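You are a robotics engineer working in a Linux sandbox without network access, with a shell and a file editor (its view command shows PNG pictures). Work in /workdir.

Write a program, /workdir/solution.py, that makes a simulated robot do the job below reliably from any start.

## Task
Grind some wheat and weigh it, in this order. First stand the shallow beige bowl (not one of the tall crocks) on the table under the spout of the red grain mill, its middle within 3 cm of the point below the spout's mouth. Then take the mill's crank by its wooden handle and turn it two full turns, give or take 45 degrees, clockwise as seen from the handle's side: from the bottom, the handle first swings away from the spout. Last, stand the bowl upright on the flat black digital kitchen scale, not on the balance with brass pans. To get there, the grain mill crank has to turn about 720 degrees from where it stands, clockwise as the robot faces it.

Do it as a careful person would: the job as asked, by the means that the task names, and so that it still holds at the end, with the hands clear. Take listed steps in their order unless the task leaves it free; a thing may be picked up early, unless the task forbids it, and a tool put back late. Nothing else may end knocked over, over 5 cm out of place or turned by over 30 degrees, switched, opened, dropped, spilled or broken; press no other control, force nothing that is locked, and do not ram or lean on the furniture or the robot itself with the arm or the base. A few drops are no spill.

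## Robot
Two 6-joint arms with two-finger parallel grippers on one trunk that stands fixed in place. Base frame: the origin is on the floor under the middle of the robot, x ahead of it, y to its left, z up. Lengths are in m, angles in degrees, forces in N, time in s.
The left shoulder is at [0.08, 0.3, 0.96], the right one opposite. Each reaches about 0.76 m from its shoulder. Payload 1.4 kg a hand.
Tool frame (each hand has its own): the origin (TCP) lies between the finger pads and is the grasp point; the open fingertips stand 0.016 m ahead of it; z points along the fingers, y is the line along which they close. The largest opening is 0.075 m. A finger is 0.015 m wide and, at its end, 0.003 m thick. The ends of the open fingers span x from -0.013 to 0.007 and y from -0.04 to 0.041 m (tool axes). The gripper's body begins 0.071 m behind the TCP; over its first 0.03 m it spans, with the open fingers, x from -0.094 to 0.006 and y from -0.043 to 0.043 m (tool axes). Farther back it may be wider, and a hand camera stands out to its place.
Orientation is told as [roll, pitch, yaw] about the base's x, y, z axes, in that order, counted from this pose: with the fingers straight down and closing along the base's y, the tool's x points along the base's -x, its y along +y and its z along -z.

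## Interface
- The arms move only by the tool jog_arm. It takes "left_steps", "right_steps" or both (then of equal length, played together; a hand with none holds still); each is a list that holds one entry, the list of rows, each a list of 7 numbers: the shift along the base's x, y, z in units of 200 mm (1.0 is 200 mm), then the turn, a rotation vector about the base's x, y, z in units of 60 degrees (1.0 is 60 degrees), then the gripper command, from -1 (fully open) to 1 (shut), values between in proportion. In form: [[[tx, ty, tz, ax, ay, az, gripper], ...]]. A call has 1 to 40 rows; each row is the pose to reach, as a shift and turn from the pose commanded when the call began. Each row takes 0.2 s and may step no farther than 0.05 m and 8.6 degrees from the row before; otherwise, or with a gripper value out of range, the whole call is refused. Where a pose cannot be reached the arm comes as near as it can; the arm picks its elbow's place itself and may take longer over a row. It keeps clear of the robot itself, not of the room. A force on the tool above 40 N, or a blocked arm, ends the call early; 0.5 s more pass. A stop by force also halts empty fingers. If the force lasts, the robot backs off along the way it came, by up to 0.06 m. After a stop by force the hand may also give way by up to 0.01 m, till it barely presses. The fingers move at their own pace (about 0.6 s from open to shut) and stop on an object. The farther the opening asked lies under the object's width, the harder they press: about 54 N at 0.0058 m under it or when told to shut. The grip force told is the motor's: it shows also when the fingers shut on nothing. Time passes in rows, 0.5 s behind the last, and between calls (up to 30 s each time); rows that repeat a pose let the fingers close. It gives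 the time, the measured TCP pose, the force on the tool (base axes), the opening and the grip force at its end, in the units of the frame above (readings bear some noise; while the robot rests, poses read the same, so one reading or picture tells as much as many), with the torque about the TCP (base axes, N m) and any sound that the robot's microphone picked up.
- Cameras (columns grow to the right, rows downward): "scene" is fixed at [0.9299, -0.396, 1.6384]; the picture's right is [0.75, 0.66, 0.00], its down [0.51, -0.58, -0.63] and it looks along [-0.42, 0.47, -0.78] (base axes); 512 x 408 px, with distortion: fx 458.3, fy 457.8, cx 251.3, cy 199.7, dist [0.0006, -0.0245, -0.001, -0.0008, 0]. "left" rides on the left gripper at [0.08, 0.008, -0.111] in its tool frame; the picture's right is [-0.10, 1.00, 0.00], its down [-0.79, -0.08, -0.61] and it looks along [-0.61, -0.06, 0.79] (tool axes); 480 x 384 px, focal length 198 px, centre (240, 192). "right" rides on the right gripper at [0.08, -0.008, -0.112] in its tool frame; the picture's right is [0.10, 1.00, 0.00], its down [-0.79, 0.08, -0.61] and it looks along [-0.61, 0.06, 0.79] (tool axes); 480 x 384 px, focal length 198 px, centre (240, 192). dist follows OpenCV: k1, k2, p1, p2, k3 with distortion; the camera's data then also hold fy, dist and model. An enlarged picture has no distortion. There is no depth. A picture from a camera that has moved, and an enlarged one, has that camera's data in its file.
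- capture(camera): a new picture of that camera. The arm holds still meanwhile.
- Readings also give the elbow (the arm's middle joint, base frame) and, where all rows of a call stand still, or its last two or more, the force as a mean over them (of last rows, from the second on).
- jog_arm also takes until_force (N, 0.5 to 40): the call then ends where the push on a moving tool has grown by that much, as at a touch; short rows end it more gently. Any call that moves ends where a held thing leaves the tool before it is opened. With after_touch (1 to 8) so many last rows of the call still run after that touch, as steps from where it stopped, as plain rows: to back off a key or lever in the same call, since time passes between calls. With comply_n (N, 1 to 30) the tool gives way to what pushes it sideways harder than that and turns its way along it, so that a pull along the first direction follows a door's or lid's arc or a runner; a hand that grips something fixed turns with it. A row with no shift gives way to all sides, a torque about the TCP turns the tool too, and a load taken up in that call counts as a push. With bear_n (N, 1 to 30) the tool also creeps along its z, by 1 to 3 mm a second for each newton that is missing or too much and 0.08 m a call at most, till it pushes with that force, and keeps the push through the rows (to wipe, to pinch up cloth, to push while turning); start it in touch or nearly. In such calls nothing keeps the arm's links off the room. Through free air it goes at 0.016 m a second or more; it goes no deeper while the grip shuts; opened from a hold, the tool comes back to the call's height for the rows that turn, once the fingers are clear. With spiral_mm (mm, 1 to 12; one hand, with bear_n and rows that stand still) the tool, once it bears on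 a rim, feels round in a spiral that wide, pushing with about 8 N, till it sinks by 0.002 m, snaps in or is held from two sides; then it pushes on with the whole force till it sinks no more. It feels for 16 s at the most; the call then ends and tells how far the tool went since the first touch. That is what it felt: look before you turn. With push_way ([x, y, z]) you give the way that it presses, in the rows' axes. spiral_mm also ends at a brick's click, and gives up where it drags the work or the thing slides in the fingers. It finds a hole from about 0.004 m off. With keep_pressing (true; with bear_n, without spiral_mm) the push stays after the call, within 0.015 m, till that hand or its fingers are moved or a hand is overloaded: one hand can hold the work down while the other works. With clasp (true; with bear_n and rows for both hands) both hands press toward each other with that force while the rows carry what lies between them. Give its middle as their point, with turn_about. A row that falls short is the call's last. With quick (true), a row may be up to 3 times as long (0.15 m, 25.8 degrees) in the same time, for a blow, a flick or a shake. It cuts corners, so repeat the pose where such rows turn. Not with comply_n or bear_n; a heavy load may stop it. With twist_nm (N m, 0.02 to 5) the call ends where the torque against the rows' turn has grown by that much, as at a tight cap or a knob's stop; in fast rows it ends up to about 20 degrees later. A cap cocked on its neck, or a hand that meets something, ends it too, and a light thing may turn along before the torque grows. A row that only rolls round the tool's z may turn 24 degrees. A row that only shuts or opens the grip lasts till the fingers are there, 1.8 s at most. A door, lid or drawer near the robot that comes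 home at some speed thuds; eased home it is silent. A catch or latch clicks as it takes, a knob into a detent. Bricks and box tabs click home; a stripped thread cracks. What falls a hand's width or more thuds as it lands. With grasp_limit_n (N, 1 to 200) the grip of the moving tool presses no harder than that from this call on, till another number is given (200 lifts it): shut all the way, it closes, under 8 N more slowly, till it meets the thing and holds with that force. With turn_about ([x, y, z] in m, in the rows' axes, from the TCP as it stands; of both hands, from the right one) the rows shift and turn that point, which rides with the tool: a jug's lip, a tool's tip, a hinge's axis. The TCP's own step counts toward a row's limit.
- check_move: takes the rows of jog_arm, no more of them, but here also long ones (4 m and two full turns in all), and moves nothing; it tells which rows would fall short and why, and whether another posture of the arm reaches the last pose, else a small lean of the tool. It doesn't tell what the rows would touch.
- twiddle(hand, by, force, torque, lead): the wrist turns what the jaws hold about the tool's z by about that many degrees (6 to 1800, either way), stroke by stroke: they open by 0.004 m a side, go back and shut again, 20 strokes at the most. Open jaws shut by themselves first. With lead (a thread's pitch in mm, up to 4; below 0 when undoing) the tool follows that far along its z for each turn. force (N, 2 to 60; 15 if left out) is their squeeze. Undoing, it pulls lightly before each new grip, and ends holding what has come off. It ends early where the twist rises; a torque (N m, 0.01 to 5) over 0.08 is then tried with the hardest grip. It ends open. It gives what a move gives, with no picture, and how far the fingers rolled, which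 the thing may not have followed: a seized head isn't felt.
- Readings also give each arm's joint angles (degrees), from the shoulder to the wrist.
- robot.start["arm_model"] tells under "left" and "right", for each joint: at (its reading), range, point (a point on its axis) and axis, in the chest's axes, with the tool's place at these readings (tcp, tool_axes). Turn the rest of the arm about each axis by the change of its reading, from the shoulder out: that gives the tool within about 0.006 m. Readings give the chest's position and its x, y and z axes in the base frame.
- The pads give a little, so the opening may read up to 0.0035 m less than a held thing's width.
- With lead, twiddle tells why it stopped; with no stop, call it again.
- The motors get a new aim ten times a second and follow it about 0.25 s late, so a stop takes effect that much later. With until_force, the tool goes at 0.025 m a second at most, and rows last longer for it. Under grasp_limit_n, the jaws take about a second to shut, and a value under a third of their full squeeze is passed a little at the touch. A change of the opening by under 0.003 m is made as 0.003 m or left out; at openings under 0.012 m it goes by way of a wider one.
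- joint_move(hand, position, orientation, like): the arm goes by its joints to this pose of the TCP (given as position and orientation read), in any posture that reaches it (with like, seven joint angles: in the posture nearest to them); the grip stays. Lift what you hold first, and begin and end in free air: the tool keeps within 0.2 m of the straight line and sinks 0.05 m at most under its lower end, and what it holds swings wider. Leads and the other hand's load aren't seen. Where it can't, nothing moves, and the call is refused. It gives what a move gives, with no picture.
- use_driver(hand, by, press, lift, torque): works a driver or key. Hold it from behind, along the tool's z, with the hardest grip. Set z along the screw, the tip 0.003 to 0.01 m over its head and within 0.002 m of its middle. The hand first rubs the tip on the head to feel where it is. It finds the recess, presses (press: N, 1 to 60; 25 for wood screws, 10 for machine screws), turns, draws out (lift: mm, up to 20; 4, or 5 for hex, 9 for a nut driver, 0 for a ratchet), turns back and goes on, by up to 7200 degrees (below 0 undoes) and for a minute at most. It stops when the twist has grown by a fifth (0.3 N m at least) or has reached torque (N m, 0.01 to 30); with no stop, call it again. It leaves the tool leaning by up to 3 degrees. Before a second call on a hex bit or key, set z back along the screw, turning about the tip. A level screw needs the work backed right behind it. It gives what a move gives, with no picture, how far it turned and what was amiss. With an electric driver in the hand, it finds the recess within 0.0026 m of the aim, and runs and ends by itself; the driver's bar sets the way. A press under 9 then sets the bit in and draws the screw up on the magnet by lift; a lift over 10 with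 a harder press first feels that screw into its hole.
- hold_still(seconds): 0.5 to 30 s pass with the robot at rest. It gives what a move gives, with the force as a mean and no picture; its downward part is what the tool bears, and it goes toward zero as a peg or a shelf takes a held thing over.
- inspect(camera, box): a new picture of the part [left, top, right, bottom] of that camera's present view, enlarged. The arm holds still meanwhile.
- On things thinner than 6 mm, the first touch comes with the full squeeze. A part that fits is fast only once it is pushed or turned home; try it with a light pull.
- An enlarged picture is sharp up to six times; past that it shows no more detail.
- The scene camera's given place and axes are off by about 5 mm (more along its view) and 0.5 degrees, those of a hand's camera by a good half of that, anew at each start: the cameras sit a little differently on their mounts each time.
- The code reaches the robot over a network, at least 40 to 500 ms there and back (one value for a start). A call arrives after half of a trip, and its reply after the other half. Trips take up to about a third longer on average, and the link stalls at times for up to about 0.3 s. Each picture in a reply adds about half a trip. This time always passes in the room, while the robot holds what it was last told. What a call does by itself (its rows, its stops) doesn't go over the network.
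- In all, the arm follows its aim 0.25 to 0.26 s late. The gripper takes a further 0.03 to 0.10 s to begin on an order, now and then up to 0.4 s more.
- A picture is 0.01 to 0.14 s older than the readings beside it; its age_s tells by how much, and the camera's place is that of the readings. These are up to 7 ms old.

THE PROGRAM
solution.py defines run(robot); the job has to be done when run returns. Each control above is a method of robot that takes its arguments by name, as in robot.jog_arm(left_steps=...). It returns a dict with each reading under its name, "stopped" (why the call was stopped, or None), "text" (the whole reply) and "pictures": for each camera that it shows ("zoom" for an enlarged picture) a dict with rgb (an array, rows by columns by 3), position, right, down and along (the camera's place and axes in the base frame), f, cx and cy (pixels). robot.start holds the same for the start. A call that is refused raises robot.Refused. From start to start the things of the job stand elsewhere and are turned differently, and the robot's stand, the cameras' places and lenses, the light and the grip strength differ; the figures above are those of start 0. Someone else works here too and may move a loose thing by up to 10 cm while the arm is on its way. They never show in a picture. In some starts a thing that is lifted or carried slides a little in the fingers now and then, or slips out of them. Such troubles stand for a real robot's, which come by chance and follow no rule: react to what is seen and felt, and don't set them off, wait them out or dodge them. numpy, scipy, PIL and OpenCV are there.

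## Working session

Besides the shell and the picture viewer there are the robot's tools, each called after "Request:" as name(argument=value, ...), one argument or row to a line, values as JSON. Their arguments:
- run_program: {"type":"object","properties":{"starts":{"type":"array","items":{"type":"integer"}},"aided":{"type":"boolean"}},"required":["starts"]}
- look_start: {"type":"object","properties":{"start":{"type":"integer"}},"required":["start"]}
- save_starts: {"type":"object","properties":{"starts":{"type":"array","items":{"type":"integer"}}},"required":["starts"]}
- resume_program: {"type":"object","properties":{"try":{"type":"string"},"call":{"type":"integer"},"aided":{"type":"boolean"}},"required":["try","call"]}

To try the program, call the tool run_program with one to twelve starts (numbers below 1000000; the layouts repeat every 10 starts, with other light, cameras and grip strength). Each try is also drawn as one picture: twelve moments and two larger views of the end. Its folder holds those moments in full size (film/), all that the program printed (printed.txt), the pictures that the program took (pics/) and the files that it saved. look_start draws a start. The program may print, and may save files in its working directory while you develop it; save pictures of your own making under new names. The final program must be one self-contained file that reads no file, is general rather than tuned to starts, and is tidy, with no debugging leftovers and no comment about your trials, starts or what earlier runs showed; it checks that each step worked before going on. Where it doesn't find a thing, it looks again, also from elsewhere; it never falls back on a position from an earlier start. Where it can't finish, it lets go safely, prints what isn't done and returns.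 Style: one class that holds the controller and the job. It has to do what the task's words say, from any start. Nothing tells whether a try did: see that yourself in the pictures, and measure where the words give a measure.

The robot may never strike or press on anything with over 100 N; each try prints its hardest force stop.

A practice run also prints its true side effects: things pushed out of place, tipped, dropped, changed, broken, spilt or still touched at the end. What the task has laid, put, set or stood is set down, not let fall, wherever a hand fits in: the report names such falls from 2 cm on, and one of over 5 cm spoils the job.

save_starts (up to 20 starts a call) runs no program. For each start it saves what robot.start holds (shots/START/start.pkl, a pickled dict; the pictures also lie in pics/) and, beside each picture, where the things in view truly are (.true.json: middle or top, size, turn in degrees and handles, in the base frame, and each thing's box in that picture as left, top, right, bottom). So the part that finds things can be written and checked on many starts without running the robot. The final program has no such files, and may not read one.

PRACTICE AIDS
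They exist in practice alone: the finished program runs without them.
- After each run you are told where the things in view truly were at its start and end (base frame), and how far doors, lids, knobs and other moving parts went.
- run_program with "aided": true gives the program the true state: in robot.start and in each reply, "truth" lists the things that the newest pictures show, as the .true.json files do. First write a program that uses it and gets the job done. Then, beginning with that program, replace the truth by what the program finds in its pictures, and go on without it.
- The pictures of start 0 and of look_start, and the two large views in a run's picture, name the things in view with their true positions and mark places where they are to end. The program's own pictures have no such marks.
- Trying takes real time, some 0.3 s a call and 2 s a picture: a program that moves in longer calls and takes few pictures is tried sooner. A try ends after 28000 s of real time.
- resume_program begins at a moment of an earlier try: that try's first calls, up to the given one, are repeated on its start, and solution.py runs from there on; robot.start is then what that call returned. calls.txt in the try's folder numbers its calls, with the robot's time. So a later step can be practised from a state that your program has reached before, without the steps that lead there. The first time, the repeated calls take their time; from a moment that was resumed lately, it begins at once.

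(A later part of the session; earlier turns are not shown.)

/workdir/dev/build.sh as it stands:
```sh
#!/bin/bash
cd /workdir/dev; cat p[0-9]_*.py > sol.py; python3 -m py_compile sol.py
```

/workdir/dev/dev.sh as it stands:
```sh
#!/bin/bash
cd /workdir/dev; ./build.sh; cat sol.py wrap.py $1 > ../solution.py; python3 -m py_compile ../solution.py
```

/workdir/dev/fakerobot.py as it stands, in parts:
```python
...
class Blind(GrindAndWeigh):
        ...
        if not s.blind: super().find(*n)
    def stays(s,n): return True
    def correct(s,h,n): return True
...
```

```bash
cd /workdir/dev; cat p3_see.py
```

```text
    # ------------------------------------------------------------------ seeing

    @staticmethod
    def project(picture, points):
        """Pixels of points in the base frame; those behind the camera land far outside."""
        ray = points - picture["position"]
        depth = np.maximum(ray @ picture["along"], 1e-3)
        x, y = ray @ picture["right"] / depth, ray @ picture["down"] / depth
        k1, k2, p1, p2, k3 = picture.get("dist", np.zeros(5))
        square = np.minimum(x * x + y * y, 1)
        gain = 1 + square * (k1 + square * (k2 + square * k3))
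        u = x * gain + 2 * p1 * x * y + p2 * (square + 2 * x * x)
        v = y * gain + 2 * p2 * x * y + p1 * (square + 2 * y * y)
        pixels = np.stack([picture["cx"] + picture["f"] * u,
                           picture["cy"] + picture.get("fy", picture["f"]) * v], -1)
        return np.where(depth[..., None] > 0.02, np.clip(pixels, -1e4, 1e4), -1e4)

    @staticmethod
    def sample(plane, pixels):
        """A picture's values at pixels, zero outside it."""
        flat = pixels.reshape(-1, 2).astype(np.float32)
        grid = np.resize(flat, (len(flat) // 512 + 1, 512, 2))
        values = cv2.remap(plane, grid, None, cv2.INTER_LINEAR)
        values = values.reshape((-1,) + plane.shape[2:])[:len(flat)]
        return values.reshape(pixels.shape[:-1] + plane.shape[2:])

    @staticmethod
    def prepared(picture):
        """The picture with planes for finding edges, and with maps of the things' colours."""
        rgb = cv2.GaussianBlur(np.asarray(picture["rgb"], np.float32), (0, 0), 1.0)
        red, green, blue = np.moveaxis(np.log(rgb + 8), 2, 0)
        redness, yellowness, light = red - green, green - blue, (red + green + blue) / 3
        return dict(picture, planes=np.dstack([0.4 * light, 1.5 * redness, yellowness]),
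                    mill=ramp(redness - yellowness, 0.05, 0.3),
                    bowl=(ramp(redness, 0.33, 0.22) * ramp(yellowness, 0.2, 0.3)
                          * ramp(yellowness, 0.7, 0.55)),
                    scale=ramp(redness + yellowness, 0.62, 0.42),
                    brass=ramp(yellowness - redness, 0.35, 0.55))

    def picture(self, camera):
        """A new picture, with the camera put where it is believed to be."""
        picture = self.prepared(self.robot.capture(camera=camera)["pictures"][camera])
        if camera == "scene":
            return dict(picture, position=picture["position"] + self.scene_shift)
        change = self.whereabouts(camera) @ np.linalg.inv(self.read_pose(camera))
        picture.update({name: change[:3, :3] @ picture[name] for name in ("right", "down", "along")},
                       position=carried(change, picture["position"]), hand=camera)
        return dict(picture, gripper=self.gripper_mask(picture, camera, self.whereabouts(camera)))

    def gripper_mask(self, picture, hand, pose):
        """Where a hand's camera sees its own gripper."""
        finger = FINGER + self.reading[hand + "_grip_width"] / 2 * LEFT
        mask = np.zeros(picture["rgb"].shape[:2], np.float32)
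        for part in (PALM, finger, finger * [1, -1, 1]):
            self.paint(mask, self.project(picture, carried(pose, part)), 1)
        return cv2.dilate(mask, np.ones((9, 9)))

    @staticmethod
    def paint(canvas, pixels, value):
        cv2.fillConvexPoly(canvas, cv2.convexHull(np.round(pixels).astype(np.int32)), value)

    @staticmethod
    def cone_outline(cones, eye, spacing):
        """Points on the cones' edges as seen from the eye, the edges' ways, and ways outward."""
        parts = []
        for start, end, radii, circles in cones:
            ends = np.array([start, end], float)
            length = np.linalg.norm(ends[1] - ends[0])
            axis = (ends[1] - ends[0]) / length
            along = (eye - ends[0]) @ axis
            toward = eye - ends[0] - along * axis
            cosine = (radii[0] + (radii[1] - radii[0]) * along / length) / np.linalg.norm(toward)
            toward = unit(toward)
            aside = np.cross(axis, toward)
            for sign in (1, -1) if abs(cosine) < 1 else ():
                out = cosine * toward + sign * np.sqrt(1 - cosine ** 2) * aside
                first, last = ends + np.outer(radii, out)
                count = int(length / spacing) + 1
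                points = first + np.outer((np.arange(count) + 0.5) / count, last - first)
                parts.append(np.broadcast_arrays(points, unit(last - first), out))
            for centre, radius, shows in zip(ends, radii, circles):
                if shows:
                    out = ring(1, 0, max(12, int(2 * np.pi * radius / spacing)))
                    out = out @ np.array([toward, aside, axis])
                    parts.append((centre + radius * out, np.cross(axis, out), out))
        return np.concatenate(parts, 1)

    @staticmethod
    def hull_outline(surface, eye, spacing):
        """As cone_outline, for the silhouette of a convex thing given by points on its surface."""
        along = unit(surface.mean(0) - eye)
        aside = unit(np.cross(along, [0.01, 0, 1]))
        rays = (surface - eye) @ np.array([aside, np.cross(along, aside), along]).T
        loop = surface[cv2.convexHull(np.float32(rays[:, :2] / rays[:, 2:]), returnPoints=False)[:, 0]]
        loop = np.r_[loop, loop[:1]]
        length = np.r_[0, np.linalg.norm(np.diff(loop, axis=0), axis=1).cumsum()]
        points = np.column_stack([np.interp(np.arange(0, length[-1], spacing), length, column)
                                  for column in loop.T])
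        ways = unit(np.roll(points, -1, 0) - np.roll(points, 1, 0))
        return np.array([points, ways, unit(points - surface.mean(0))])

    def outline(self, picture, name, pose, crank_angle, anywhere=False):
        """A thing's edges that the camera can see: points in the thing's frame, their pixels,
        the outward normals there, which points are the crank's, and the share that is in view."""
        eye = local(pose, picture["position"])
        crank = placed(turned(AHEAD, crank_angle), CRANK)
        if name == "mill":
            edges = [self.hull_outline(corners(*box), eye, 0.004) for box in MILL_CLAMP]
            edges += [self.cone_outline(cones, eye, 0.004) for cones in (MILL, crank)]
        elif name == "bowl":
            edges = [self.hull_outline(BOWL_SURFACE, eye, 0.005)]
            rim = ring(BOWL_RADIUS, BOWL_HEIGHT - 0.001, 90)
            out = unit(rim * [1, 1, 0])
            near = ((eye - rim) * (out - WALL_LEAN * UP)).sum(1) > 0.03
            edges.append(np.array([rim, np.cross(UP, out), out])[:, near])
        else:
            edges = [self.hull_outline(SCALE_SURFACE, eye, 0.005)]
        points, ways, outward = np.concatenate(edges, 1)
        moving = np.arange(len(points)) >= len(points) - edges[-1].shape[1] * (name == "mill")
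        steps = np.r_[0:0.02:0.004, 0.02:0.26:0.012] / 0.26
        sight = (eye - points) * np.minimum(1, 0.26 / np.linalg.norm(eye - points, axis=1))[:, None]
        rays = points[:, None] + sight[:, None] * steps[:, None]
        facing = np.ones(len(points), bool)
        if name == "mill":
            gaps = [cone_gap(rays, MILL + crank)] + [box_gap(rays, *box) for box in MILL_CLAMP + [TABLE]]
            facing = np.min(gaps, (0, 2)) > -0.0007
        world = carried(pose, points)
        pixels = self.project(picture, world)
        seen = facing & ((pixels > 4) & (pixels < np.array(picture["rgb"].shape[1::-1]) - 5)).all(1)
        if name != "mill" and "mill" in self.things:
            seen &= cone_gap(local(self.things["mill"], carried(pose, rays)), MILL).min(1) > 0.002
        if name == "scale":
            seen &= self.sample(picture["brass"], pixels) < 0.5
            if "bowl" in self.things:
                seen &= cone_gap(local(self.things["bowl"], carried(pose, rays)), BOWL_BULK).min(1) > 0.004
        seen &= ~self.hidden(picture, world, pixels)
        if anywhere:
            seen = facing
        tangent = unit(self.project(picture, carried(pose, points + 1e-4 * ways)) - pixels)
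        normal = tangent[:, ::-1] * [1, -1]
        away = self.project(picture, carried(pose, points + 1e-4 * outward)) - pixels
        normal *= np.where((normal * away).sum(1) < 0, -1, 1)[:, None]
        share = seen.sum() / max(facing.sum(), 1)
        return points[seen], pixels[seen], normal[seen], moving[seen], share

    def hidden(self, picture, points, pixels):
        """Which points the robot hides from the camera."""
        hidden = np.zeros(len(points), bool)
        if "gripper" in picture:
            hidden |= self.sample(picture["gripper"], pixels) > 0
        for hand in SIDES:
            if hand != picture.get("hand"):
                centres, radii = self.present_balls(hand)
                hidden |= shadowed(points, picture["position"], centres, radii + 0.008)
        return hidden

    def find_edges(self, picture, pixels, normals, reach):
        """How far along each normal the nearest clear edge lies, and how clear it is."""
        steps = np.arange(-reach - 2.0, reach + 2.5)
        profile = self.sample(picture["planes"], pixels[:, None] + normals[:, None] * steps[:, None])
        slope = np.linalg.norm(profile[:, 2:] - profile[:, :-2], axis=2)
        steps = steps[1:-1]
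        liking = np.minimum(slope, 0.12 + 0.2 * slope) * np.exp(-0.5 * (steps / reach) ** 2)
        best = np.clip(liking.argmax(1), 1, len(steps) - 2)
        before, peak, after = (slope[np.arange(len(best)), best + k] for k in (-1, 0, 1))
        fine = 0.5 * (before - after) / np.minimum(before - 2 * peak + after, -1e-6)
        return steps[best] + np.clip(fine, -1, 1), peak

    def fit(self, picture, name, guess, spread, about=None, step=None, reaches=(8, 6, 4, 3, 2)):
        """Fit a thing's outline to the picture by a step from the guess: shift, turn and turn of
        the crank, each likely within its spread. Gives the share of edges that match, and the step."""
        step = np.zeros(7) if step is None else step
        match = 0.0
        for reach in reaches:
            start = step[6]
            points, pixels, normals, moving, share = self.outline(
                picture, name, stepped(guess, step, about), self.crank_angle + start)
            if share < 0.25:
                return 0.0, step
            distance, strength = self.find_edges(picture, pixels, normals, reach)
            found = pixels + normals * distance[:, None]
            match = np.mean((abs(distance) < 1.3) & (strength > 0.045))

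            def misfit(trial):
                moved = np.where(moving[:, None], carried(turned(AHEAD, trial[6] - start), points), points)
                drawn = self.project(picture, carried(stepped(guess, trial, about), moved))
                miss = ((drawn - found) * normals).sum(1) / max(1.0, reach / 3)
                tamed = np.sign(miss) * np.sqrt(np.log1p(miss ** 2))
                return np.r_[0.7 * tamed * np.minimum(strength / 0.08, 1), trial / spread]

            step = least_squares(misfit, step, x_scale=spread, max_nfev=5).x
        return match, step

    def on_table(self, points, margin):
        """Whether points lie over the table, to whose corner the mill is clamped."""
        inward = local(self.things["mill"], points)
        return (inward[..., 0] > margin) & (inward[..., 1] < 0.06 - margin)

    def mill_overlaps(self, picture, poses):
        """How well the mill's red parts, drawn at each pose, cover what is red in the picture."""
        parts = [corners(*MILL_CLAMP[0])] + [cone_points(cone) for cone in MILL + CRANK[3:]]
        red = [1] + [int(cone not in (MILL_CAP, HOPPER)) for cone in MILL] + [1] * 3
        middles = np.array([part.mean(0) for part in parts])
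        bounds = np.cumsum([0] + [len(part) for part in parts])
        overlaps = []
        for pose, pixels in zip(poses, self.project(picture, carried(poses, np.concatenate(parts)))):
            canvas = np.zeros(picture["mill"].shape, np.float32)
            for k in np.argsort(-np.linalg.norm(middles - local(pose, picture["position"]), axis=1)):
                self.paint(canvas, pixels[bounds[k]:bounds[k + 1]], red[k])
            overlaps.append(np.vdot(canvas, picture["mill"]) - 0.5 * cv2.countNonZero(canvas))
        return np.array(overlaps)

    def colour_score(self, picture, name, poses):
        """How much more of its colour there is within a thing at each pose than around it."""
        inside, outside = (self.project(picture, carried(poses, probes)) for probes in PROBES[name])
        score = self.sample(picture[name], inside).mean(-1) - self.sample(picture[name], outside).mean(-1)
        if name == "bowl":
            light = [np.median(self.sample(picture["planes"], pixels)[..., 0], -1) for pixels in (inside, outside)]
            score = score * ramp(light[0] - light[1], -0.05, 0.08)
        return score

    def guesses(self, picture, name):
        """A few upright poses within reach at which the picture has the thing's colours."""
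        height = TABLE_HEIGHT + AXLE_HEIGHT * (name == "mill")
        yaws = {"mill": range(-100, 101, 8), "bowl": [0], "scale": range(0, 180, 10)}[name]
        places = np.mgrid[0:1.1:0.008, -1.1:1.1:0.008, height:height + 1].reshape(3, -1).T
        places = places[np.hypot(places[:, 0] - 0.06, abs(places[:, 1]) - 0.3) < 1.0]
        if name != "mill":
            places = places[self.on_table(places, 0.03)]
        nearby = cv2.dilate(picture[name], np.ones((25, 25)))
        middles = self.project(picture, places + PROBES[name][0].mean(0) * UP)
        places = places[self.sample(nearby, middles) > 0.7]
        if len(places) == 0:
            return []
        poses = shifted(places) @ turned(UP, np.array(yaws) * DEG)[:, None]
        scores = np.array([self.colour_score(picture, name, row) for row in poses])
        poses = poses.reshape(-1, 4, 4)[np.argsort(-scores, axis=None)[:1200]]
        if name == "mill":
            poses = poses[np.argsort(-self.mill_overlaps(picture, poses))]
        guesses = []
        while len(guesses) < 5 and len(poses):
            guesses.append(poses[0])
            poses = poses[(np.linalg.norm(poses[:, :3, 3] - poses[0, :3, 3], axis=1) > 0.025)
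                          | (poses[:, :3, 0] @ poses[0, :3, 0] < np.cos(12 * DEG))]
        return guesses

    def floor_below(self, places):
        """The height of what a bowl would stand on at these places: the scale or the table."""
        if "scale" not in self.things:
            return TABLE_HEIGHT
        over = (abs(local(self.things["scale"], places))[..., :2] < SCALE_CORNER[:2]).all(-1)
        return TABLE_HEIGHT + SCALE_CORNER[2] * over

    def locate(self, picture, name, guesses=None, tilt=0.5 * DEG):
        """Look for a thing in the picture, and note its pose if it is there."""
        tilt = max(tilt, 3 * DEG * ("hand" in picture))
        spread = np.array([0.02, 0.02, 0.015, tilt, tilt, 10 * DEG, 2 * DEG])
        best, pose, rise = 0, None, 0
        for guess in self.guesses(picture, name) if guesses is None else guesses:
            match, step = self.fit(picture, name, guess, spread)
            colour = self.colour_score(picture, name, stepped(guess, step))
            if match > 0.7 and colour > 0.15 and abs(step[2]) < 0.05 and match + colour > best:
                best, pose, rise = match + colour, stepped(guess, step), step[2]
                self.last_match, self.last_dz = match, colour / 10
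        if pose is None:
            return False
        place, sight = pose[:3, 3], pose[:3, 3] - picture["position"]
        if name == "mill":
            self.scene_shift = self.scene_shift - rise * UP * ("hand" not in picture)
            pose = shifted(place - rise * UP) @ turned(UP, np.arctan2(pose[1, 0], pose[0, 0]))
        elif name == "scale":
            place = place + sight * (TABLE_HEIGHT - place[2]) / sight[2]
            both = shifted(place) @ turned(UP, np.arctan2(pose[1, 0], pose[0, 0]) + np.array([0, np.pi]))
            ends = self.project(picture, carried(both, SCALE_DISPLAY + ring(0.009, 0, 8)))
            paleness = np.median(self.sample(picture["planes"], ends), axis=1) @ [1, -2, 1]
            pose = both[paleness.argmax()]
        elif pose[2, 2] > np.cos(8 * DEG):
            pose = shifted(place + sight * (self.floor_below(place) - place[2]) / sight[2])
        self.things[name] = pose
        return True

    def crank_match(self, picture, mill, angle):
        """How many more of the crank's edges are in the picture at this angle than are missing."""
        _, pixels, normals, moving, _ = self.outline(picture, "mill", mill, angle)
        if not moving.any():
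            return 0
        distance, strength = self.find_edges(picture, pixels[moving], normals[moving], 3)
        return (2 * np.exp(-0.5 * (distance / 1.5) ** 2) * ramp(strength, 0.03, 0.08) - 0.8).sum()

    def rough_steps(self, picture, name, spread):
        """A few different steps from a thing's expected pose that roughly line up its outline."""
        pose, eye = self.things[name], picture["position"]
        points, _, normals, moving, _ = self.outline(picture, name, pose, self.crank_angle, anywhere=True)
        points, normals = carried(pose, points[~moving][::2]) - eye, normals[~moving][::2]
        steps, noise = np.zeros((1, 6)), 1.2 * spread[:6]
        for width in (6, 5, 4, 3, 2.5):
            planes = cv2.GaussianBlur(np.dstack([picture[name], picture["planes"]]), (0, 0), width / 2.5)
            steps = np.resize(steps, (2400, 6)) + noise * self.random.normal(size=(2400, 6))
            pixels = self.project(picture, carried(shifted(eye + steps[:, :3]) @ turned(steps[:, 3:]), points))
            contrast = self.sample(planes, pixels - width * normals) - self.sample(planes, pixels + width * normals)
            evidence = contrast[..., 0] + 2 * np.minimum(np.linalg.norm(contrast[..., 1:], axis=-1), 0.2)
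            in_view = self.sample(1 - picture["gripper"], pixels)
            scores = (in_view * (evidence - 0.25)).mean(1) - 0.003 * ((steps / spread[:6]) ** 2).sum(1)
            best = np.argsort(-scores)[:120]
            steps, pixels, noise = steps[best], pixels[best], 0.055 * width * spread[:6]
        chosen = []
        while len(chosen) < 3 and len(steps):
            chosen.append(np.r_[steps[0], 0])
            apart = np.linalg.norm(pixels - pixels[0], axis=-1).mean(1) > 4
            steps, pixels = steps[apart], pixels[apart]
        return chosen

    def measure(self, picture, name):
        """Fit a thing near where the hand's camera should see it: the match and the step."""
        pose, eye = self.things[name], picture["position"]
        spread = np.array([0.015, 0.015, 0.012, 3 * DEG, 3 * DEG, 3 * DEG, 30 * DEG])
        fits = []
        for step in self.rough_steps(picture, name, spread):
            fits.append(self.fit(picture, name, pose, spread, eye, step))
            step = fits[-1][1].copy()
            if name == "mill":
                step[6] = self.find_crank(picture, stepped(pose, step, eye))[0] - self.crank_angle
            fits.append(self.fit(picture, name, pose, spread, eye, step))
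        return max(fits, key=lambda fit: fit[0] - 0.003 * ((fit[1] / spread) ** 2).sum())

    def find_crank(self, picture, mill):
        """The crank's angle in the picture, likely near the last one known, and how well it shows."""
        turns = np.arange(-60, 61, 3) * DEG
        matches = [self.crank_match(picture, mill, self.crank_angle + turn) - 12 * turn ** 2 for turn in turns]
        return self.crank_angle + turns[np.argmax(matches)], max(matches)

    def correct(self, hand, name):
        """Look at a thing with the hand's camera and learn from it where the hand truly is."""
        picture = self.picture(hand)
        match, step = self.measure(picture, name)
        if match < 0.63:
            return False
        self.crank_angle += step[6]
        read = self.read_pose(hand)
        seen = stepped(self.things[name], step, picture["position"])
        true = self.things[name] @ np.linalg.inv(seen) @ self.truly(hand, read)
        shift = shifted(true[:3, 3] - read[:3, 3])
        self.error[hand] = shift, np.linalg.inv(shift @ read) @ true
        return True
```

```bash
cd /workdir/dev; cat p4_move.py
```

```text
    # ------------------------------------------------------------------ room to move

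    def room(self, points, ignore=()):
        """How far points are from the robot's trunk, the furniture and the things."""
        gaps = [box_gap(points, *box) for box in TRUNK]
        if "mill" in self.things:
            inward = local(self.things["mill"], points)
            crank = [] if "crank" in ignore else placed(turned(AHEAD, self.crank_angle), CRANK)
            boxes = MILL_CLAMP + SURROUNDINGS + self.beyond_scale + [TABLE] * ("table" not in ignore)
            gaps += [cone_gap(inward, MILL + crank)] + [box_gap(inward, *box) for box in boxes]
        if "scale" in self.things and "scale" not in ignore:
            gaps.append(box_gap(local(self.things["scale"], points), -SCALE_CORNER, SCALE_CORNER))
        if "bowl" in self.things and "bowl" not in ignore:
            gaps.append(cone_gap(local(self.things["bowl"], points), BOWL_BULK))
        return np.min(gaps, 0)

    def clearance(self, hand, joints, opening, ignore=()):
        """The arm's balls, and how far the centre of each is from the room and its own shoulder."""
        centres, radii = self.balls(hand, joints, opening)
        gaps = self.room(centres, ignore)
        own = cone_gap(centres[..., :-6, :] * [1, SIDES[hand], 1], SHOULDER)
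        gaps[..., :-6] = np.minimum(gaps[..., :-6], own)
        return centres, radii, gaps

    def ease(self, hand, poses, opening, ignore=()):
        """How easily the hand reaches each pose: 1 with room to spare, 0 or less not at all.

        A pose just beyond reach keeps a little ease, for the cameras may have misjudged it."""
        joints, slack = self.inverse(hand, self.as_read(hand, poses))
        margin = np.minimum(joints - JOINT_LOW, JOINT_HIGH - joints).min(-1)
        reach = np.maximum(slack / 0.025, (slack + 0.015) / 0.18)
        ease = np.clip(np.minimum(margin / (15 * DEG), reach), -1, 1)
        centres, radii, gaps = self.clearance(hand, joints[ease > 0], opening, ignore)
        gaps = np.minimum(gaps, box_gap(centres * [1, -SIDES[hand], 1], *PARKED_ARM)) - radii
        ease[ease > 0] = np.minimum(ease[ease > 0], gaps.min(-1) / 0.03)
        return ease

    def route(self, hand, goal):
        """Joint angles along a way to the goal that keeps clear of everything, or None."""
        others, their_radii = self.present_balls(OTHER[hand])

        def survey(joints):
            centres, radii, gaps = self.clearance(hand, joints, self.opening[hand])
            apart = cdist(centres.reshape(-1, 3), others) - their_radii - 0.02
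            return centres, np.minimum(gaps, apart.min(1).reshape(gaps.shape)) - radii

        ends = np.array([self.read_joints(hand), goal])
        end_centres, end_gaps = survey(ends)

        def free(joints):
            centres, gaps = survey(joints)
            gone = np.linalg.norm(centres[:, None] - end_centres, axis=-1)
            return (gaps > np.minimum(0.04, (end_gaps + 0.25 * gone).min(1)) - 0.004).all(1)

        def leg(start, end):
            return np.linspace(start, end, int(np.linalg.norm((end - start) * JOINT_LEVER) / 0.015) + 2)

        for count in (0, 300, 900):
            nodes = ends[0] + np.clip(self.random.uniform(-0.4, 1.4, (count, 1)), 0, 1) * (goal - ends[0])
            nodes += self.random.normal(size=(count, 6)) * self.random.uniform(0.05, 0.7, (count, 1))
            nodes = np.clip(nodes, JOINT_LOW + 3 * DEG, JOINT_HIGH - 3 * DEG)
            nodes = np.r_[ends, nodes[free(nodes)]]
            costs = cdist(nodes * JOINT_LEVER, nodes * JOINT_LEVER) ** 1.6 + 1e-9
            checked = np.zeros(costs.shape, bool)
            for _ in range(150):
                total, before = dijkstra(costs, indices=1, return_predecessors=True)
                if np.isinf(total[0]):
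                    break
                chain = [0]
                while chain[-1] != 1:
                    chain.append(before[chain[-1]])
                for a, b in zip(chain, chain[1:]):
                    if not checked[a, b] and not free(leg(nodes[a], nodes[b])).all():
                        costs[a, b] = costs[b, a] = np.inf
                    checked[a, b] = checked[b, a] = True
                if np.isfinite(costs[chain[:-1], chain[1:]]).all():
                    way = []
                    while len(chain) > 1:
                        legs = [leg(nodes[chain[0]], nodes[k]) for k in chain[1:]]
                        skip = next(k for k in reversed(range(len(legs))) if k == 0 or free(legs[k]).all())
                        way.append(legs[skip])
                        chain = chain[skip + 1:]
                    return np.concatenate(way)
        return None

    # ------------------------------------------------------------------ moving

    def play(self, hand, poses, opening=None, pace=0.02, **options):
        """Aim the hand at these poses, as read, one after another. False if it was stopped."""
        self.parked.discard(hand)
        if opening is not None:
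            self.opening[hand] = opening
        grip = 1 - 2 * self.opening[hand] / WIDE_OPEN
        way = [self.aim[hand]]
        for pose in poses:
            start, step = way[-1], difference(way[-1], pose)
            count = int(max(np.linalg.norm(step[:3]) / pace, np.linalg.norm(step[3:]) / (7 * DEG))) + 1
            way += [stepped(start, step * (k + 1) / count) for k in range(count)]
        for first in range(1, len(way), 24):
            part = way[first:first + 24]
            rows = [[*(difference(self.aim[hand], pose) / ROW_UNITS).tolist(), grip] for pose in part]
            self.reading = self.robot.jog_arm(**{hand + "_steps": [rows]}, **options)
            self.aim[hand] = part[-1]
            if self.reading["stopped"] or any("out of reach" in key for key in self.reading):
                self.aim[hand], self.lead[hand] = self.read_pose(hand), np.zeros(6)
                return False
        return True

    def move(self, hand, poses, **options):
        """Lead the hand through true poses, or as near to them as it reaches."""
        aims = np.array([stepped(self.as_read(hand, pose), self.lead[hand]) for pose in poses])
        joints = np.clip(self.inverse(hand, aims)[0], JOINT_LOW, JOINT_HIGH)
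        return self.play(hand, self.forward(hand, joints)[0], **options)

    def whereabouts(self, hand):
        return self.truly(hand, self.read_pose(hand))

    def settle(self, hand, pose, within=0.004):
        """Aim past a true pose by as much as the soft joints fall short of it. False if
        the hand stays far off, or if something holds the empty hand aside."""
        for attempt in range(4):
            miss = difference(self.read_pose(hand), self.as_read(hand, pose))
            far = max(np.linalg.norm(miss[:3]), 0.1 * np.linalg.norm(miss[3:]))
            strain = np.linalg.norm(difference(self.read_pose(hand), self.aim[hand])[:2])
            if far > 0.035 or self.opening[hand] > 0 and strain > 0.018:
                return False
            if far < within or attempt == 3:
                return far < 0.012
            self.lead[hand] = self.lead[hand] + 0.8 * miss
            if not self.move(hand, [pose]):
                return False

    def relax(self, hand):
        """Aim at where the hand is, so that it pushes on nothing."""
        self.lead[hand] = np.zeros(6)
        self.play(hand, [self.read_pose(hand)])

    def grip(self, hand, opening):
        self.play(hand, [self.aim[hand]], opening)

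    def travel(self, hand, joints):
        """Take the empty hand through free air to a posture."""
        way = self.route(hand, joints)
        self.lead[hand] = np.zeros(6)
        return way is not None and self.play(hand, self.forward(hand, way[1:])[0], pace=0.03)

    def go(self, hand, pose, opening):
        """Take the empty hand to a true pose, with the other one out of the way."""
        self.park(OTHER[hand])
        if self.opening[hand] != opening:
            self.grip(hand, opening)
        return self.travel(hand, self.inverse(hand, self.as_read(hand, pose))[0])

    def park(self, hand):
        """Fold the arm up at its own side, where it hides least from the scene camera."""
        if hand in self.parked:
            return
        centres, radii = self.balls(hand, PARKING, WIDE_OPEN)
        costs = 0.2 * PARKING[:, 0] - 30 * np.minimum((self.room(centres) - radii).min(1), 0.06)
        if "mill" in self.things:
            places = [carried(self.things["mill"], BELOW_SPOUT)] + [pose[:3, 3] for pose in self.things.values()]
            points = np.concatenate([place + ring(0.09, 0.02, 8) for place in places])
            eye = self.robot.start["pictures"]["scene"]["position"]
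            costs += [5 * shadowed(points, eye, balls, radii + 0.02).mean() for balls in centres]
        if any(self.travel(hand, joints) for joints in PARKING[np.argsort(costs)[:3]]):
            self.parked.add(hand)
```

```bash
cd /workdir/dev; cat p5_job.py; cat wrap.py
```

```text
    # ------------------------------------------------------------------ finding the things

    def spot(self, picture, name):
        """Look for a thing where it last was, then anywhere, and for a bowl that lies aslant."""
        return (name in self.things and self.locate(picture, name, [self.things[name]])
                or self.locate(picture, name)
                or name == "bowl" and self.locate(picture, name, tilt=12 * DEG))

    def find(self, *names):
        """Find things from the scene camera, again with the arms folded away, then from the hands."""
        missing = list(names)
        views = [("scene", None)] * 2 + [(hand, joints) for joints in LOOKOUTS for hand in SIDES]
        for index, (camera, joints) in enumerate(views):
            for hand in SIDES if index else ():
                if hand != camera:
                    self.park(hand)
            if joints is not None and not self.travel(camera, joints):
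                continue
            picture = self.picture(camera)
            missing = [name for name in missing if not self.spot(picture, name)]
            if not missing:
                return
        raise RuntimeError("the " + missing[0] + " is nowhere to be seen")

    def stays(self, name, within=0.02):
        """False if the scene camera shows that a loose thing is no longer where it was."""
        before = self.things[name]
        if self.spot(self.picture("scene"), name):
            if np.linalg.norm(difference(before, self.things[name])[:3]) > within:
                return False
        self.things[name] = before
        return True

    # ------------------------------------------------------------------ the bowl

    def bowl_way(self, end):
        """Poses of the bowl from where it is to a place, high enough to pass over the scale."""
        places = np.linspace(self.things["bowl"][:3, 3], end, 24)
        places[:, 2] = TABLE_HEIGHT + CARRYING_HEIGHT
        return np.r_[[self.things["bowl"]], shifted(places), [shifted(end)]]

    def pinch_ease(self, hand, bowl, tipping=0.0):
        """The ease of the pinches of a standing bowl up to some tipping, with coming and going."""
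        poses = bowl @ PINCHES[TIPPINGS <= tipping]
        ease = np.minimum(*(self.ease(hand, near, PINCH_OPENING, ["bowl"])
                            for near in (poses, poses @ OFF_THE_RIM)))
        return np.minimum(ease, ease * TIPPING_EASE[:len(ease)])

    def needed_tipping(self):
        """The tipping of the easiest pinch of the bowl where it stands."""
        eases = [self.pinch_ease(hand, self.things["bowl"], np.inf) for hand in SIDES]
        return TIPPINGS[np.max(eases, 0).argmax()]

    def plan_carry(self, hand, way, tipping=0.0, held=None):
        """The least ease on the way and the best pinch for each of its poses, from one that is held."""
        count = np.count_nonzero(TIPPINGS <= tipping)
        ease = self.ease(hand, way[:, None] @ PINCHES_ALOFT[:count], 0.01, ["bowl"])
        ease = np.minimum(ease, ease * TIPPING_EASE[:count])
        ease[-1] = np.where(TIPPINGS[:count] > 0, -1, np.resize(self.pinch_ease(hand, way[-1]), count))
        if held is None:
            ease[0] = self.pinch_ease(hand, way[0], tipping)
        whim = self.random.uniform(0.88, 1, PINCH_GRID[1])[STYLES[:count]]
        costs = np.exp(-6 * ease * whim)
        total, choices = 8 * costs[-1], []
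        for index in reversed(range(len(way) - 1)):
            changes = 1 if index in (0, len(way) - 2) else len(PINCH_CHANGES)
            options = total[NEXT_PINCHES[:changes, :count]] + 0.004 * PINCH_CHANGES[:changes, 2:] ** 2
            choices.insert(0, NEXT_PINCHES[options.argmin(0), np.arange(count)])
            total = options.min(0) + costs[index] * (8 if index == 0 else 1)
        pinches = [total.argmin() if held is None else held]
        for choice in choices:
            pinches.append(choice[pinches[-1]])
        return ease[np.arange(len(way)), pinches].min(), pinches

    def stopover(self, end):
        """A free place on the table at which to change the pinch or the hand on the way to the end."""
        def easiest(bowl, tipping=0.0):
            eases = np.array([self.pinch_ease(hand, bowl, tipping) for hand in SIDES])
            return eases.reshape((len(SIDES), -1) + PINCH_GRID[1:]).max((1, 3))

        start = self.things["bowl"]
        here, there = easiest(start, self.needed_tipping()), easiest(shifted(end))
        grid = np.mgrid[0.09:0.4:0.04, -0.32:-0.04:0.04, -AXLE_HEIGHT:0].reshape(3, -1).T
        places = carried(self.things["mill"], grid)
        places = places[self.room(places[:, None] + BOWL_SURFACE[::6], ["bowl", "table"]).min(1) > 0.02]
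        if len(places) == 0:
            return end
        costs = [np.exp(-6 * np.minimum(here, between).max()) + np.exp(-6 * np.minimum(between, there).max())
                 for between in map(easiest, shifted(places))]
        return places[np.argmin(costs + 0.1 * cdist(places, [start[:3, 3], end]).sum(1))]

    def face_bowl(self, hand, pose):
        """Go to a pose near the bowl and take the hand's bearings. False if the bowl has moved."""
        if not self.go(hand, pose, PINCH_OPENING) or not self.stays("bowl"):
            return False
        if self.correct(hand, "bowl"):
            return self.settle(hand, pose, 0.006)
        self.spot(self.picture(hand), "bowl")
        return False

    def holds_bowl(self, hand):
        return 0.001 < self.reading[hand + "_grip_width"] < 0.016

    def pinch(self, hand, pose, tipping):
        """Go in to a pose on the rim and shut the fingers. True if they hold the bowl's wall.

        A flat hand has little room to either side of the wall, so it takes a second look."""
        near = pose @ shifted(0.45 * OFF_THE_RIM[:3, 3])
        if tipping > 20 * DEG and self.move(hand, [near], pace=0.01) and self.settle(hand, near):
            self.correct(hand, "bowl")
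        if self.move(hand, [pose], pace=0.01) and self.settle(hand, pose):
            self.grip(hand, 0)
        return self.holds_bowl(hand)

    def hover(self, hand, poses):
        """Lift the bowl and carry it through the poses. False if that was stopped or it is lost."""
        self.lead[hand][2] = max(self.lead[hand][2], DROOP)
        for part in np.split(poses, [1, len(poses) // 2]):
            if not self.move(hand, part, pace=0.01) or not self.holds_bowl(hand):
                return False
            self.settle(hand, part[-1])
        return self.holds_bowl(hand)

    def set_down(self, hand):
        """Lower the carried bowl till it stands, and take the load off the arm."""
        floor = self.floor_below(self.things["bowl"][:3, 3])
        descent = self.whereabouts(hand)[2, 3] - floor - PINCH_HEIGHT
        self.play(hand, [shifted(-descent * UP) @ self.read_pose(hand)], pace=0.005)
        self.relax(hand)

    def deliver(self, hand, way, pinches, goal):
        """Carry the held bowl along the way and stand it at the end. Before letting go, make up
        for any slide in the fingers. Follow a scale that has moved, or else take the bowl back."""
        slide = np.eye(4)
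        for _ in range(4):
            if not self.hover(hand, (way @ PINCHES_ALOFT[pinches] @ slide)[1:-1]):
                break
            self.things["bowl"] = way[-2]
            moved = goal == self.on_scale and not self.stays("scale")
            if not moved:
                self.set_down(hand)
                self.things["bowl"] = way[-1]
                if (goal is None or not self.holds_bowl(hand)
                        or not self.locate(self.picture("scene"), "bowl", way[-1:])
                        or self.bowl_stands(goal(), 0.009)):
                    return
            slide = np.linalg.inv(self.things["bowl"] @ PINCHES[pinches[-1]]) @ self.whereabouts(hand)
            onward = self.bowl_way(goal())
            ease, following = self.plan_carry(hand, onward, held=pinches[-1])
            if ease > 0.1:
                way, pinches = onward, following
            elif moved:
                way, pinches, goal = way[::-1], pinches[::-1], None
            else:
                return
        if self.holds_bowl(hand):
            self.set_down(hand)

    def carry_bowl(self, hand, way, pinches, goal):
        """Pinch the bowl's wall, take the bowl along the way and let go."""
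        first = way[0] @ PINCHES[pinches[0]]
        if self.face_bowl(hand, first @ OFF_THE_RIM):
            if self.pinch(hand, first, TIPPINGS[pinches[0]]):
                self.deliver(hand, way, pinches, goal)
            self.grip(hand, PINCH_OPENING)
            self.move(hand, [self.whereabouts(hand) @ OFF_THE_RIM], pace=0.01)

    def under_spout(self):
        return carried(self.things["mill"], BELOW_SPOUT)

    def on_scale(self):
        return carried(self.things["scale"], SCALE_PAN)

    def bowl_stands(self, place, within):
        bowl = self.things["bowl"]
        return np.linalg.norm(bowl[:3, 3] - place) < within and bowl[2, 2] > np.cos(DEG)

    def best_carry(self, end):
        """The ease of carrying the bowl to a place with the better hand, and how to do it."""
        way, tipping = self.bowl_way(end), self.needed_tipping()
        (ease, pinches), hand = max((self.plan_carry(hand, way, tipping), hand) for hand in SIDES)
        return ease, (hand, way, pinches)

    def bring_bowl(self, goal, within):
        """Stand the bowl at the place that goal() gives, till it is seen there with the hand away."""
        relays = 0
        for attempt in range(12):
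            self.find("bowl", "scale")
            if self.bowl_stands(goal(), within + 0.001 * attempt):
                return
            ease, carry = self.best_carry(goal())
            heading = goal
            if ease < (0.25 if relays < 2 else 0.05):
                relayed, relay = self.best_carry(self.stopover(goal()))
                if relayed > max(1.4 * ease, 0):
                    ease, carry, heading, relays = relayed, relay, None, relays + 1
            if ease <= 0:
                raise RuntimeError("the bowl is out of reach")
            self.carry_bowl(*carry, heading)
            for hand in SIDES:
                self.park(hand)
        raise RuntimeError("the bowl could not be stood in its place")

    # ------------------------------------------------------------------ the crank

    def plan_stroke(self, last_hand):
        """The next stroke's hand, grip and end angle, such that the rest can be done as well.

        The handle is fast on the crank, and a wrist can't follow it for a whole turn.
        Let go near the level, the crank would sink by its own weight."""
        grid = 10 * DEG
        poses = self.holding(HANDLE_GRIPS, np.arange(36)[:, None] * grid)
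        backed = poses @ BACKED_OFF
        held = np.array([self.ease(hand, poses, 0.026, ["crank"]) for hand in SIDES])
        free = np.array([np.minimum(*(self.ease(hand, near, WIDE_OPEN, ["crank"]) for near in (poses, backed)))
                         for hand in SIDES])
        dislike = np.array([self.disliked_grips[hand] + 0.1 * (hand != last_hand) for hand in SIDES])
        final = round(FULL_TURNS / grid)
        now = min(round(self.crank_angle / grid), final - 1)
        stops = list(range(now + 1, final + 1))
        costs, strokes = {final: 0}, {}
        for start in reversed([now] + stops[:-1]):
            costs[start] = np.inf
            for end in (k for k in stops if start < k <= start + 22):
                ease = np.minimum(held[:, np.arange(start, end + 2) % 36].min(1),
                                  np.minimum(free[:, start % 36], free[:, end % 36]))
                ease -= dislike
                side, grip = np.unravel_index(ease.argmax(), ease.shape)
                sinking = ramp(abs(np.sin(end * grid)), 0.75, 0.94)
                cost = costs[end] + 1 + 30 * np.exp(-7 * ease.max()) + 12 * sinking ** 2
                if cost < costs[start]:
                    costs[start], strokes[start] = cost, (list(SIDES)[side], HANDLE_GRIPS[grip], end * grid)
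        return strokes[now]

    def felt_angle(self, hand, near):
        """The crank's angle by the place of the hand that holds it."""
        _, y, z = local(self.things["mill"], carried(self.whereabouts(hand), HANDLE_IN_HAND))
        return near + (np.arctan2(y, -z) - near + np.pi) % (2 * np.pi) - np.pi

    def holding(self, grip, angle):
        """The hand's pose(s) with this grip of the handle when the crank is at the angle(s)."""
        return self.things["mill"] @ turned(AHEAD, angle) @ grip

    def wind(self, hand, grip, end):
        """Lead the held handle round till the crank is felt to be at an angle, or doesn't follow."""
        aimed, turning = self.crank_angle, True
        while turning and self.crank_angle < end - 3 * DEG and aimed < end + 25 * DEG:
            if aimed < end:
                target = min(end, aimed + 140 * DEG)
            else:
                target = aimed + end - self.crank_angle
            angles = np.linspace(aimed, target, int((target - aimed) / (6 * DEG)) + 2)
            turning = self.move(hand, self.holding(grip, angles[1:]))
            aimed, self.crank_angle = target, self.felt_angle(hand, (aimed + target) / 2)
            turning &= self.holds_handle(hand) and aimed - self.crank_angle < 30 * DEG

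    def holds_handle(self, hand):
        return 0.017 < self.reading[hand + "_grip_width"] < 0.034

    def stroke(self, hand, grip, end):
        """Take the handle, turn the crank on to an angle, let go and look where it stands."""
        start = self.holding(grip, self.crank_angle)
        self.move(hand, [start @ BACKED_OFF])
        self.settle(hand, start @ BACKED_OFF, 0.006)
        if self.move(hand, [start], pace=0.012) and self.settle(hand, start):
            self.grip(hand, 0)
            if self.holds_handle(hand):
                self.wind(hand, grip, end)
                self.relax(hand)
            self.grip(hand, WIDE_OPEN)
        self.move(hand, [self.whereabouts(hand) @ BACKED_OFF], pace=0.012)
        self.correct(hand, "mill")

    def grind(self):
        """Turn the crank twice round, stroke by stroke, with the bowl under the spout."""
        hand = "left"
        for _ in range(30):
            before = self.crank_angle
            if before > FULL_TURNS - 15 * DEG:
                return
            hand, grip, end = self.plan_stroke(hand)
            arrived = self.go(hand, self.holding(grip, before) @ BACKED_OFF, WIDE_OPEN)
            if not self.stays("bowl", 0.008):
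                self.bring_bowl(self.under_spout, 0.013)
                continue
            if arrived and self.correct(hand, "mill") and abs(self.crank_angle - before) < 12 * DEG:
                self.stroke(hand, grip, end)
            if self.crank_angle < (before + end) / 2:
                alike = np.einsum("gij,ij->g", HANDLE_GRIPS[:, :3, :3], grip[:3, :3]) > 2.7
                self.disliked_grips[hand] += 0.2 * alike
        raise RuntimeError("the crank could not be turned all the way")

    # ------------------------------------------------------------------ the job

    def look_around(self):
        self.find("mill")
        self.find("bowl", "scale")
        far_side = local(self.things["mill"], carried(self.things["scale"], SCALE_SURFACE))[:, 1].min()
        self.beyond_scale = [((0.08, -3, -2), (2, far_side - 0.04, -0.04))]

    def withdraw(self):
        """Let go of whatever is held and take both hands away."""
        for hand in SIDES:
            if self.opening[hand] < PINCH_OPENING:
                if self.holds_bowl(hand):
                    self.set_down(hand)
                self.grip(hand, PINCH_OPENING)
                self.move(hand, [self.whereabouts(hand) @ BACKED_OFF], pace=0.01)
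            self.park(hand)

    def work(self):
        steps = [("finding the mill, the bowl and the scale", self.look_around),
                 ("standing the bowl under the spout", lambda: self.bring_bowl(self.under_spout, 0.013)),
                 ("turning the crank twice", self.grind),
                 ("standing the bowl on the scale", lambda: self.bring_bowl(self.on_scale, 0.018))]
        for index, (_, step) in enumerate(steps):
            try:
                step()
            except (RuntimeError, self.robot.Refused) as trouble:
                print(f"Stopped: {trouble}. Not done:", "; ".join(name for name, _ in steps[index:]))
                self.withdraw()
                return
        print("The wheat is ground and the bowl stands on the scale.")


def run(robot):
    GrindAndWeigh(robot).work()


# ---- dev logging only
import pickle, time, traceback
np.set_printoptions(suppress=True, linewidth=200, precision=3)
MM = np.array([1e3] * 3 + [1 / DEG] * 4)
class Spy:
    def __init__(s, robot): s.r = robot; s.start = robot.start; s.Refused = robot.Refused; s.job = None; s.n = 0
    def jog_arm(s, **kw):
        rep = s.r.jog_arm(**kw); s.n += 1; s.last = rep
        extra = [f'{k}={v}' for k, v in rep.items() if 'reach' in k or 'sound' in k or 'heard' in k]
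        if rep['stopped'] or extra: print('   !! call', s.n, rep['stopped'], extra)
        return rep
    def capture(s, **kw):
        rep = s.r.capture(**kw); s.n += 1; s.truth = rep.get('truth', []); return rep
class Logged(GrindAndWeigh):
    depth = 0; log = []
    def state(s, h):
        d = difference(s.aim[h], s.read_pose(h)) * MM[:6]
        return f"P{s.read_pose(h)[:3,3]} off{d.round().astype(int)} F{np.round(s.reading[h+'_contact_force']).astype(int)} w{s.reading[h+'_grip_width']} f{s.reading[h+'_finger_force']}"
    def picture(s, camera):
        p = super().picture(camera)
        s.log.append(dict(camera=camera, n=s.robot.n, pic={k: v for k, v in p.items() if k not in ('planes', 'mill', 'bowl', 'scale', 'brass', 'gripper')}, reading={k: v for k, v in s.reading.items() if k not in ('pictures', 'truth')},
                          things=dict(s.things), error=dict(s.error), opening=dict(s.opening), crank=s.crank_angle, truth=s.robot.truth))
        tr = {t['name']: t for t in s.robot.truth}; txt = ''
        if 'flour bowl' in tr: txt += f" bowl {tr['flour bowl']['centre']} tilt {tr['flour bowl']['tilt']}"
        if 'grain mill crank' in tr: txt += f" crank {tr['grain mill crank']['now']}"
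        print('  ' * s.depth + f'[pic {len(s.log)-1} call {s.robot.n} {camera}]{txt}')
        return p
    def peek(s, label, hand, r=0.14):
        p = s.robot.start['pictures']['scene']; c = s.whereabouts(hand)[:3, 3]; u = s.project(p, c); d = r * p['f'] / np.linalg.norm(c - p['position'])
        u = np.clip(u, d, np.array(p['rgb'].shape[1::-1]) - d - 1)
        rep = s.robot.r.inspect(camera='scene', box=[int(u[0] - d), int(u[1] - d * .8), int(u[0] + d), int(u[1] + d * .8)]); s.robot.n += 1
        tr = {t['name']: t for t in rep.get('truth', [])}.get('flour bowl', {})
        print('PEEK', label, tr.get('centre'), 'tilt', tr.get('tilt'), s.state(hand), 'call', s.robot.n)
    moves = []
    def play(s, hand, poses, *a, **k):
        q0 = s.read_joints(hand); a0 = s.inverse(hand, s.aim[hand])[0]; r = super().play(hand, poses, *a, **k)
        s.moves.append((hand, s.robot.n, a0, s.inverse(hand, np.array(poses))[0], q0, s.read_joints(hand), s.reading[hand + '_grip_width'], r)); return r
    def measure(s, picture, name):
        m, st = super().measure(picture, name); print('  ' * s.depth + f'measure {name} {m:.2f} {(st*MM).round(1)}'); s.log[-1]['fit'] = (name, m, st); return m, st
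    def locate(s, picture, name, *a, **k):
        ok = super().locate(picture, name, *a, **k)
        print('  ' * s.depth + f'locate {name} {"near" if a else k or "any"} ' + (f'{s.things[name][:3,3]} tilt {np.degrees(np.arccos(min(1,s.things[name][2,2]))):.0f} match {s.last_match:.2f}' if ok else 'NO'))
        if ok: s.log[-1].setdefault('found', {})[name] = s.things[name]
        return ok
def logged(name, show):
    f = getattr(GrindAndWeigh, name)
    def g(s, *a, **k):
        if name == 'park' and a[0] in s.parked: return
        if show == 'enter': print('  ' * s.depth + f'> {name}', *[x for x in a if isinstance(x, (str, float, np.integer))])
        s.depth += 1
        try: r = f(s, *a, **k)
        finally: s.depth -= 1
        if show != 'enter': print('  ' * s.depth + f"{name} {show(s, a, r)} (call {s.robot.n}, t {s.reading['t']})")
        return r
    setattr(Logged, name, g)
for n in ('carry_bowl', 'stroke', 'bring_bowl', 'grind', 'draw_bowl'):
    if hasattr(GrindAndWeigh, n): logged(n, 'enter')
for n in ('go', 'park', 'grip', 'relax', 'set_down', 'move', 'hover', 'pinch'): logged(n, lambda s, a, r: f'{a[0]} {r} ' + s.state(a[0]))
logged('settle', lambda s, a, r: f'{r} miss {(difference(s.as_read(a[0], a[1]), s.read_pose(a[0])) * MM[:6]).round(1)}')
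logged('correct', lambda s, a, r: f'{r} shift {(s.error[a[0]][0][:3,3]*1e3).round(1)} turn {Rotation.from_matrix(s.error[a[0]][1][:3,:3]).as_rotvec(degrees=True).round(1)} crank {s.crank_angle/DEG:.1f}')
logged('plan_carry', lambda s, a, r: f'{a[0]} ease {r[0]:.2f} tip {(TIPPINGS[r[1]][[0,6,12,18]]/DEG).round()} style {STYLES[r[1][0]]} places {RIM_PLACES[r[1][0]]/DEG:.0f}..{RIM_PLACES[r[1][-1]]/DEG:.0f}')
logged('stopover', lambda s, a, r: f'{r}')
logged('plan_stroke', lambda s, a, r: f'{r[0]} to {r[2]/DEG:.0f}')
def run(robot):
    import io, contextlib
    job = Logged(Spy(robot)); job.log = []; job.moves = []; out = io.StringIO()
    with contextlib.redirect_stdout(out):
        try: MAIN(job)
        except Exception: print(traceback.format_exc())
    text = out.getvalue(); open('log.txt', 'w').write(text); lines = text.splitlines()
    print(' '.join(f'{k}:{text.count(k)}' for k in ('> carry', '> draw', '> stroke', 'correct False', '!!', ' NO', 'go left False', 'go right False', 'hover left False', 'hover right False')  if k in text))
    print(lines[-1][:300])
    pickle.dump(job.log, open('log.pkl', 'wb')); pickle.dump(job.moves, open('moves.pkl', 'wb'))
MAIN = lambda job: job.work()
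```

```bash
cd /workdir/dev; export OMP_NUM_THREADS=1; sed -i 's/def stays(s,n): return True/def stays(s,*a): return True/' fakerobot.py; ./build.sh; time python3 fakerobot.py 'range(10)'
```

```text
The wheat is ground and the bowl stands on the scale.
1 l0.96/t0s12 r-0.55/t0s6 l>140(1.00) l>230(1.00) l>400(0.76) l>580(0.81) l>720(0.71) l0.89/t0s11 r-0.55/t0s6 rows 969 calls 93 7s
The wheat is ground and the bowl stands on the scale.
0 l0.93/t0s12 r-0.23/t0s6 l>160(1.00) l>320(1.00) l>400(1.00) l>570(1.00) l>720(1.00) l0.34/t0s13 r-0.23/t0s6 rows 1049 calls 97 7s
The wheat is ground and the bowl stands on the scale.
3 l-0.13/t0s13 r0.93/t0s12 l>190(0.99) l>360(1.00) l>550(0.99) l>720(1.00) l0.31/t0s13 r0.72/t0s4 rows 964 calls 87 6s
The wheat is ground and the bowl stands on the scale.
2 l-0.24/t7s13 r0.55/t14s12 l>50(0.72) l>130(0.36) l>210(1.00) l>320(1.00) l>410(0.72) l>490(0.36) l>570(1.00) l>720(0.68) l-0.30/t0s13 r0.93/t0s10 rows 1592 calls 135 12s
The wheat is ground and the bowl stands on the scale.
4 l-0.95/t63s3 r0.05/t63s10 relay l-0.97/t63s4 r0.08/t63s0 l-0.11/t0s13 r0.96/t0s12 l>170(1.00) l>350(0.99) l>540(1.00) l>720(1.00) l-0.15/t0s13 r0.73/t0s4 rows 1281 calls 107 12s
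The wheat is ground and the bowl stands on the scale.
5 l-1.00/t0s13 r0.93/t0s12 l>180(1.00) l>360(1.00) l>540(1.00) l>720(1.00) l-0.91/t0s6 r0.98/t0s0 rows 1056 calls 89 8s
The wheat is ground and the bowl stands on the scale.
6 l-1.00/t0s13 r0.78/t0s12 l>190(0.99) l>360(1.00) l>550(0.99) l>720(1.00) l-0.40/t0s13 r0.90/t0s5 rows 1022 calls 87 6s
The wheat is ground and the bowl stands on the scale.
7 l-1.00/t0s13 r0.93/t0s12 l>190(1.00) l>360(1.00) l>550(1.00) l>720(1.00) l-0.08/t0s13 r0.93/t0s5 rows 977 calls 87 6s
The wheat is ground and the bowl stands on the scale.
8 l0.52/t7s12 r-0.29/t7s6 l>160(1.00) l>320(1.00) l>400(1.00) l>570(1.00) l>720(1.00) l0.34/t0s13 r-0.22/t0s6 rows 1047 calls 97 7s
The wheat is ground and the bowl stands on the scale.
9 l-0.84/t21s13 r0.33/t21s12 l>40(1.00) l>220(0.77) l>400(1.00) l>580(0.77) l>720(1.00) l-0.19/t0s13 r0.81/t0s12 rows 1005 calls 95 6s
real	0m39.115s
user	1m14.309s
sys	0m1.660s
```

```bash
cd /workdir/dev; ./dev.sh; wc -l ../solution.py; ls ../runs | tail -5
```

```text
1234 ../solution.py
012_start29
013_start24
013_start28
013_start32
013_start39
```

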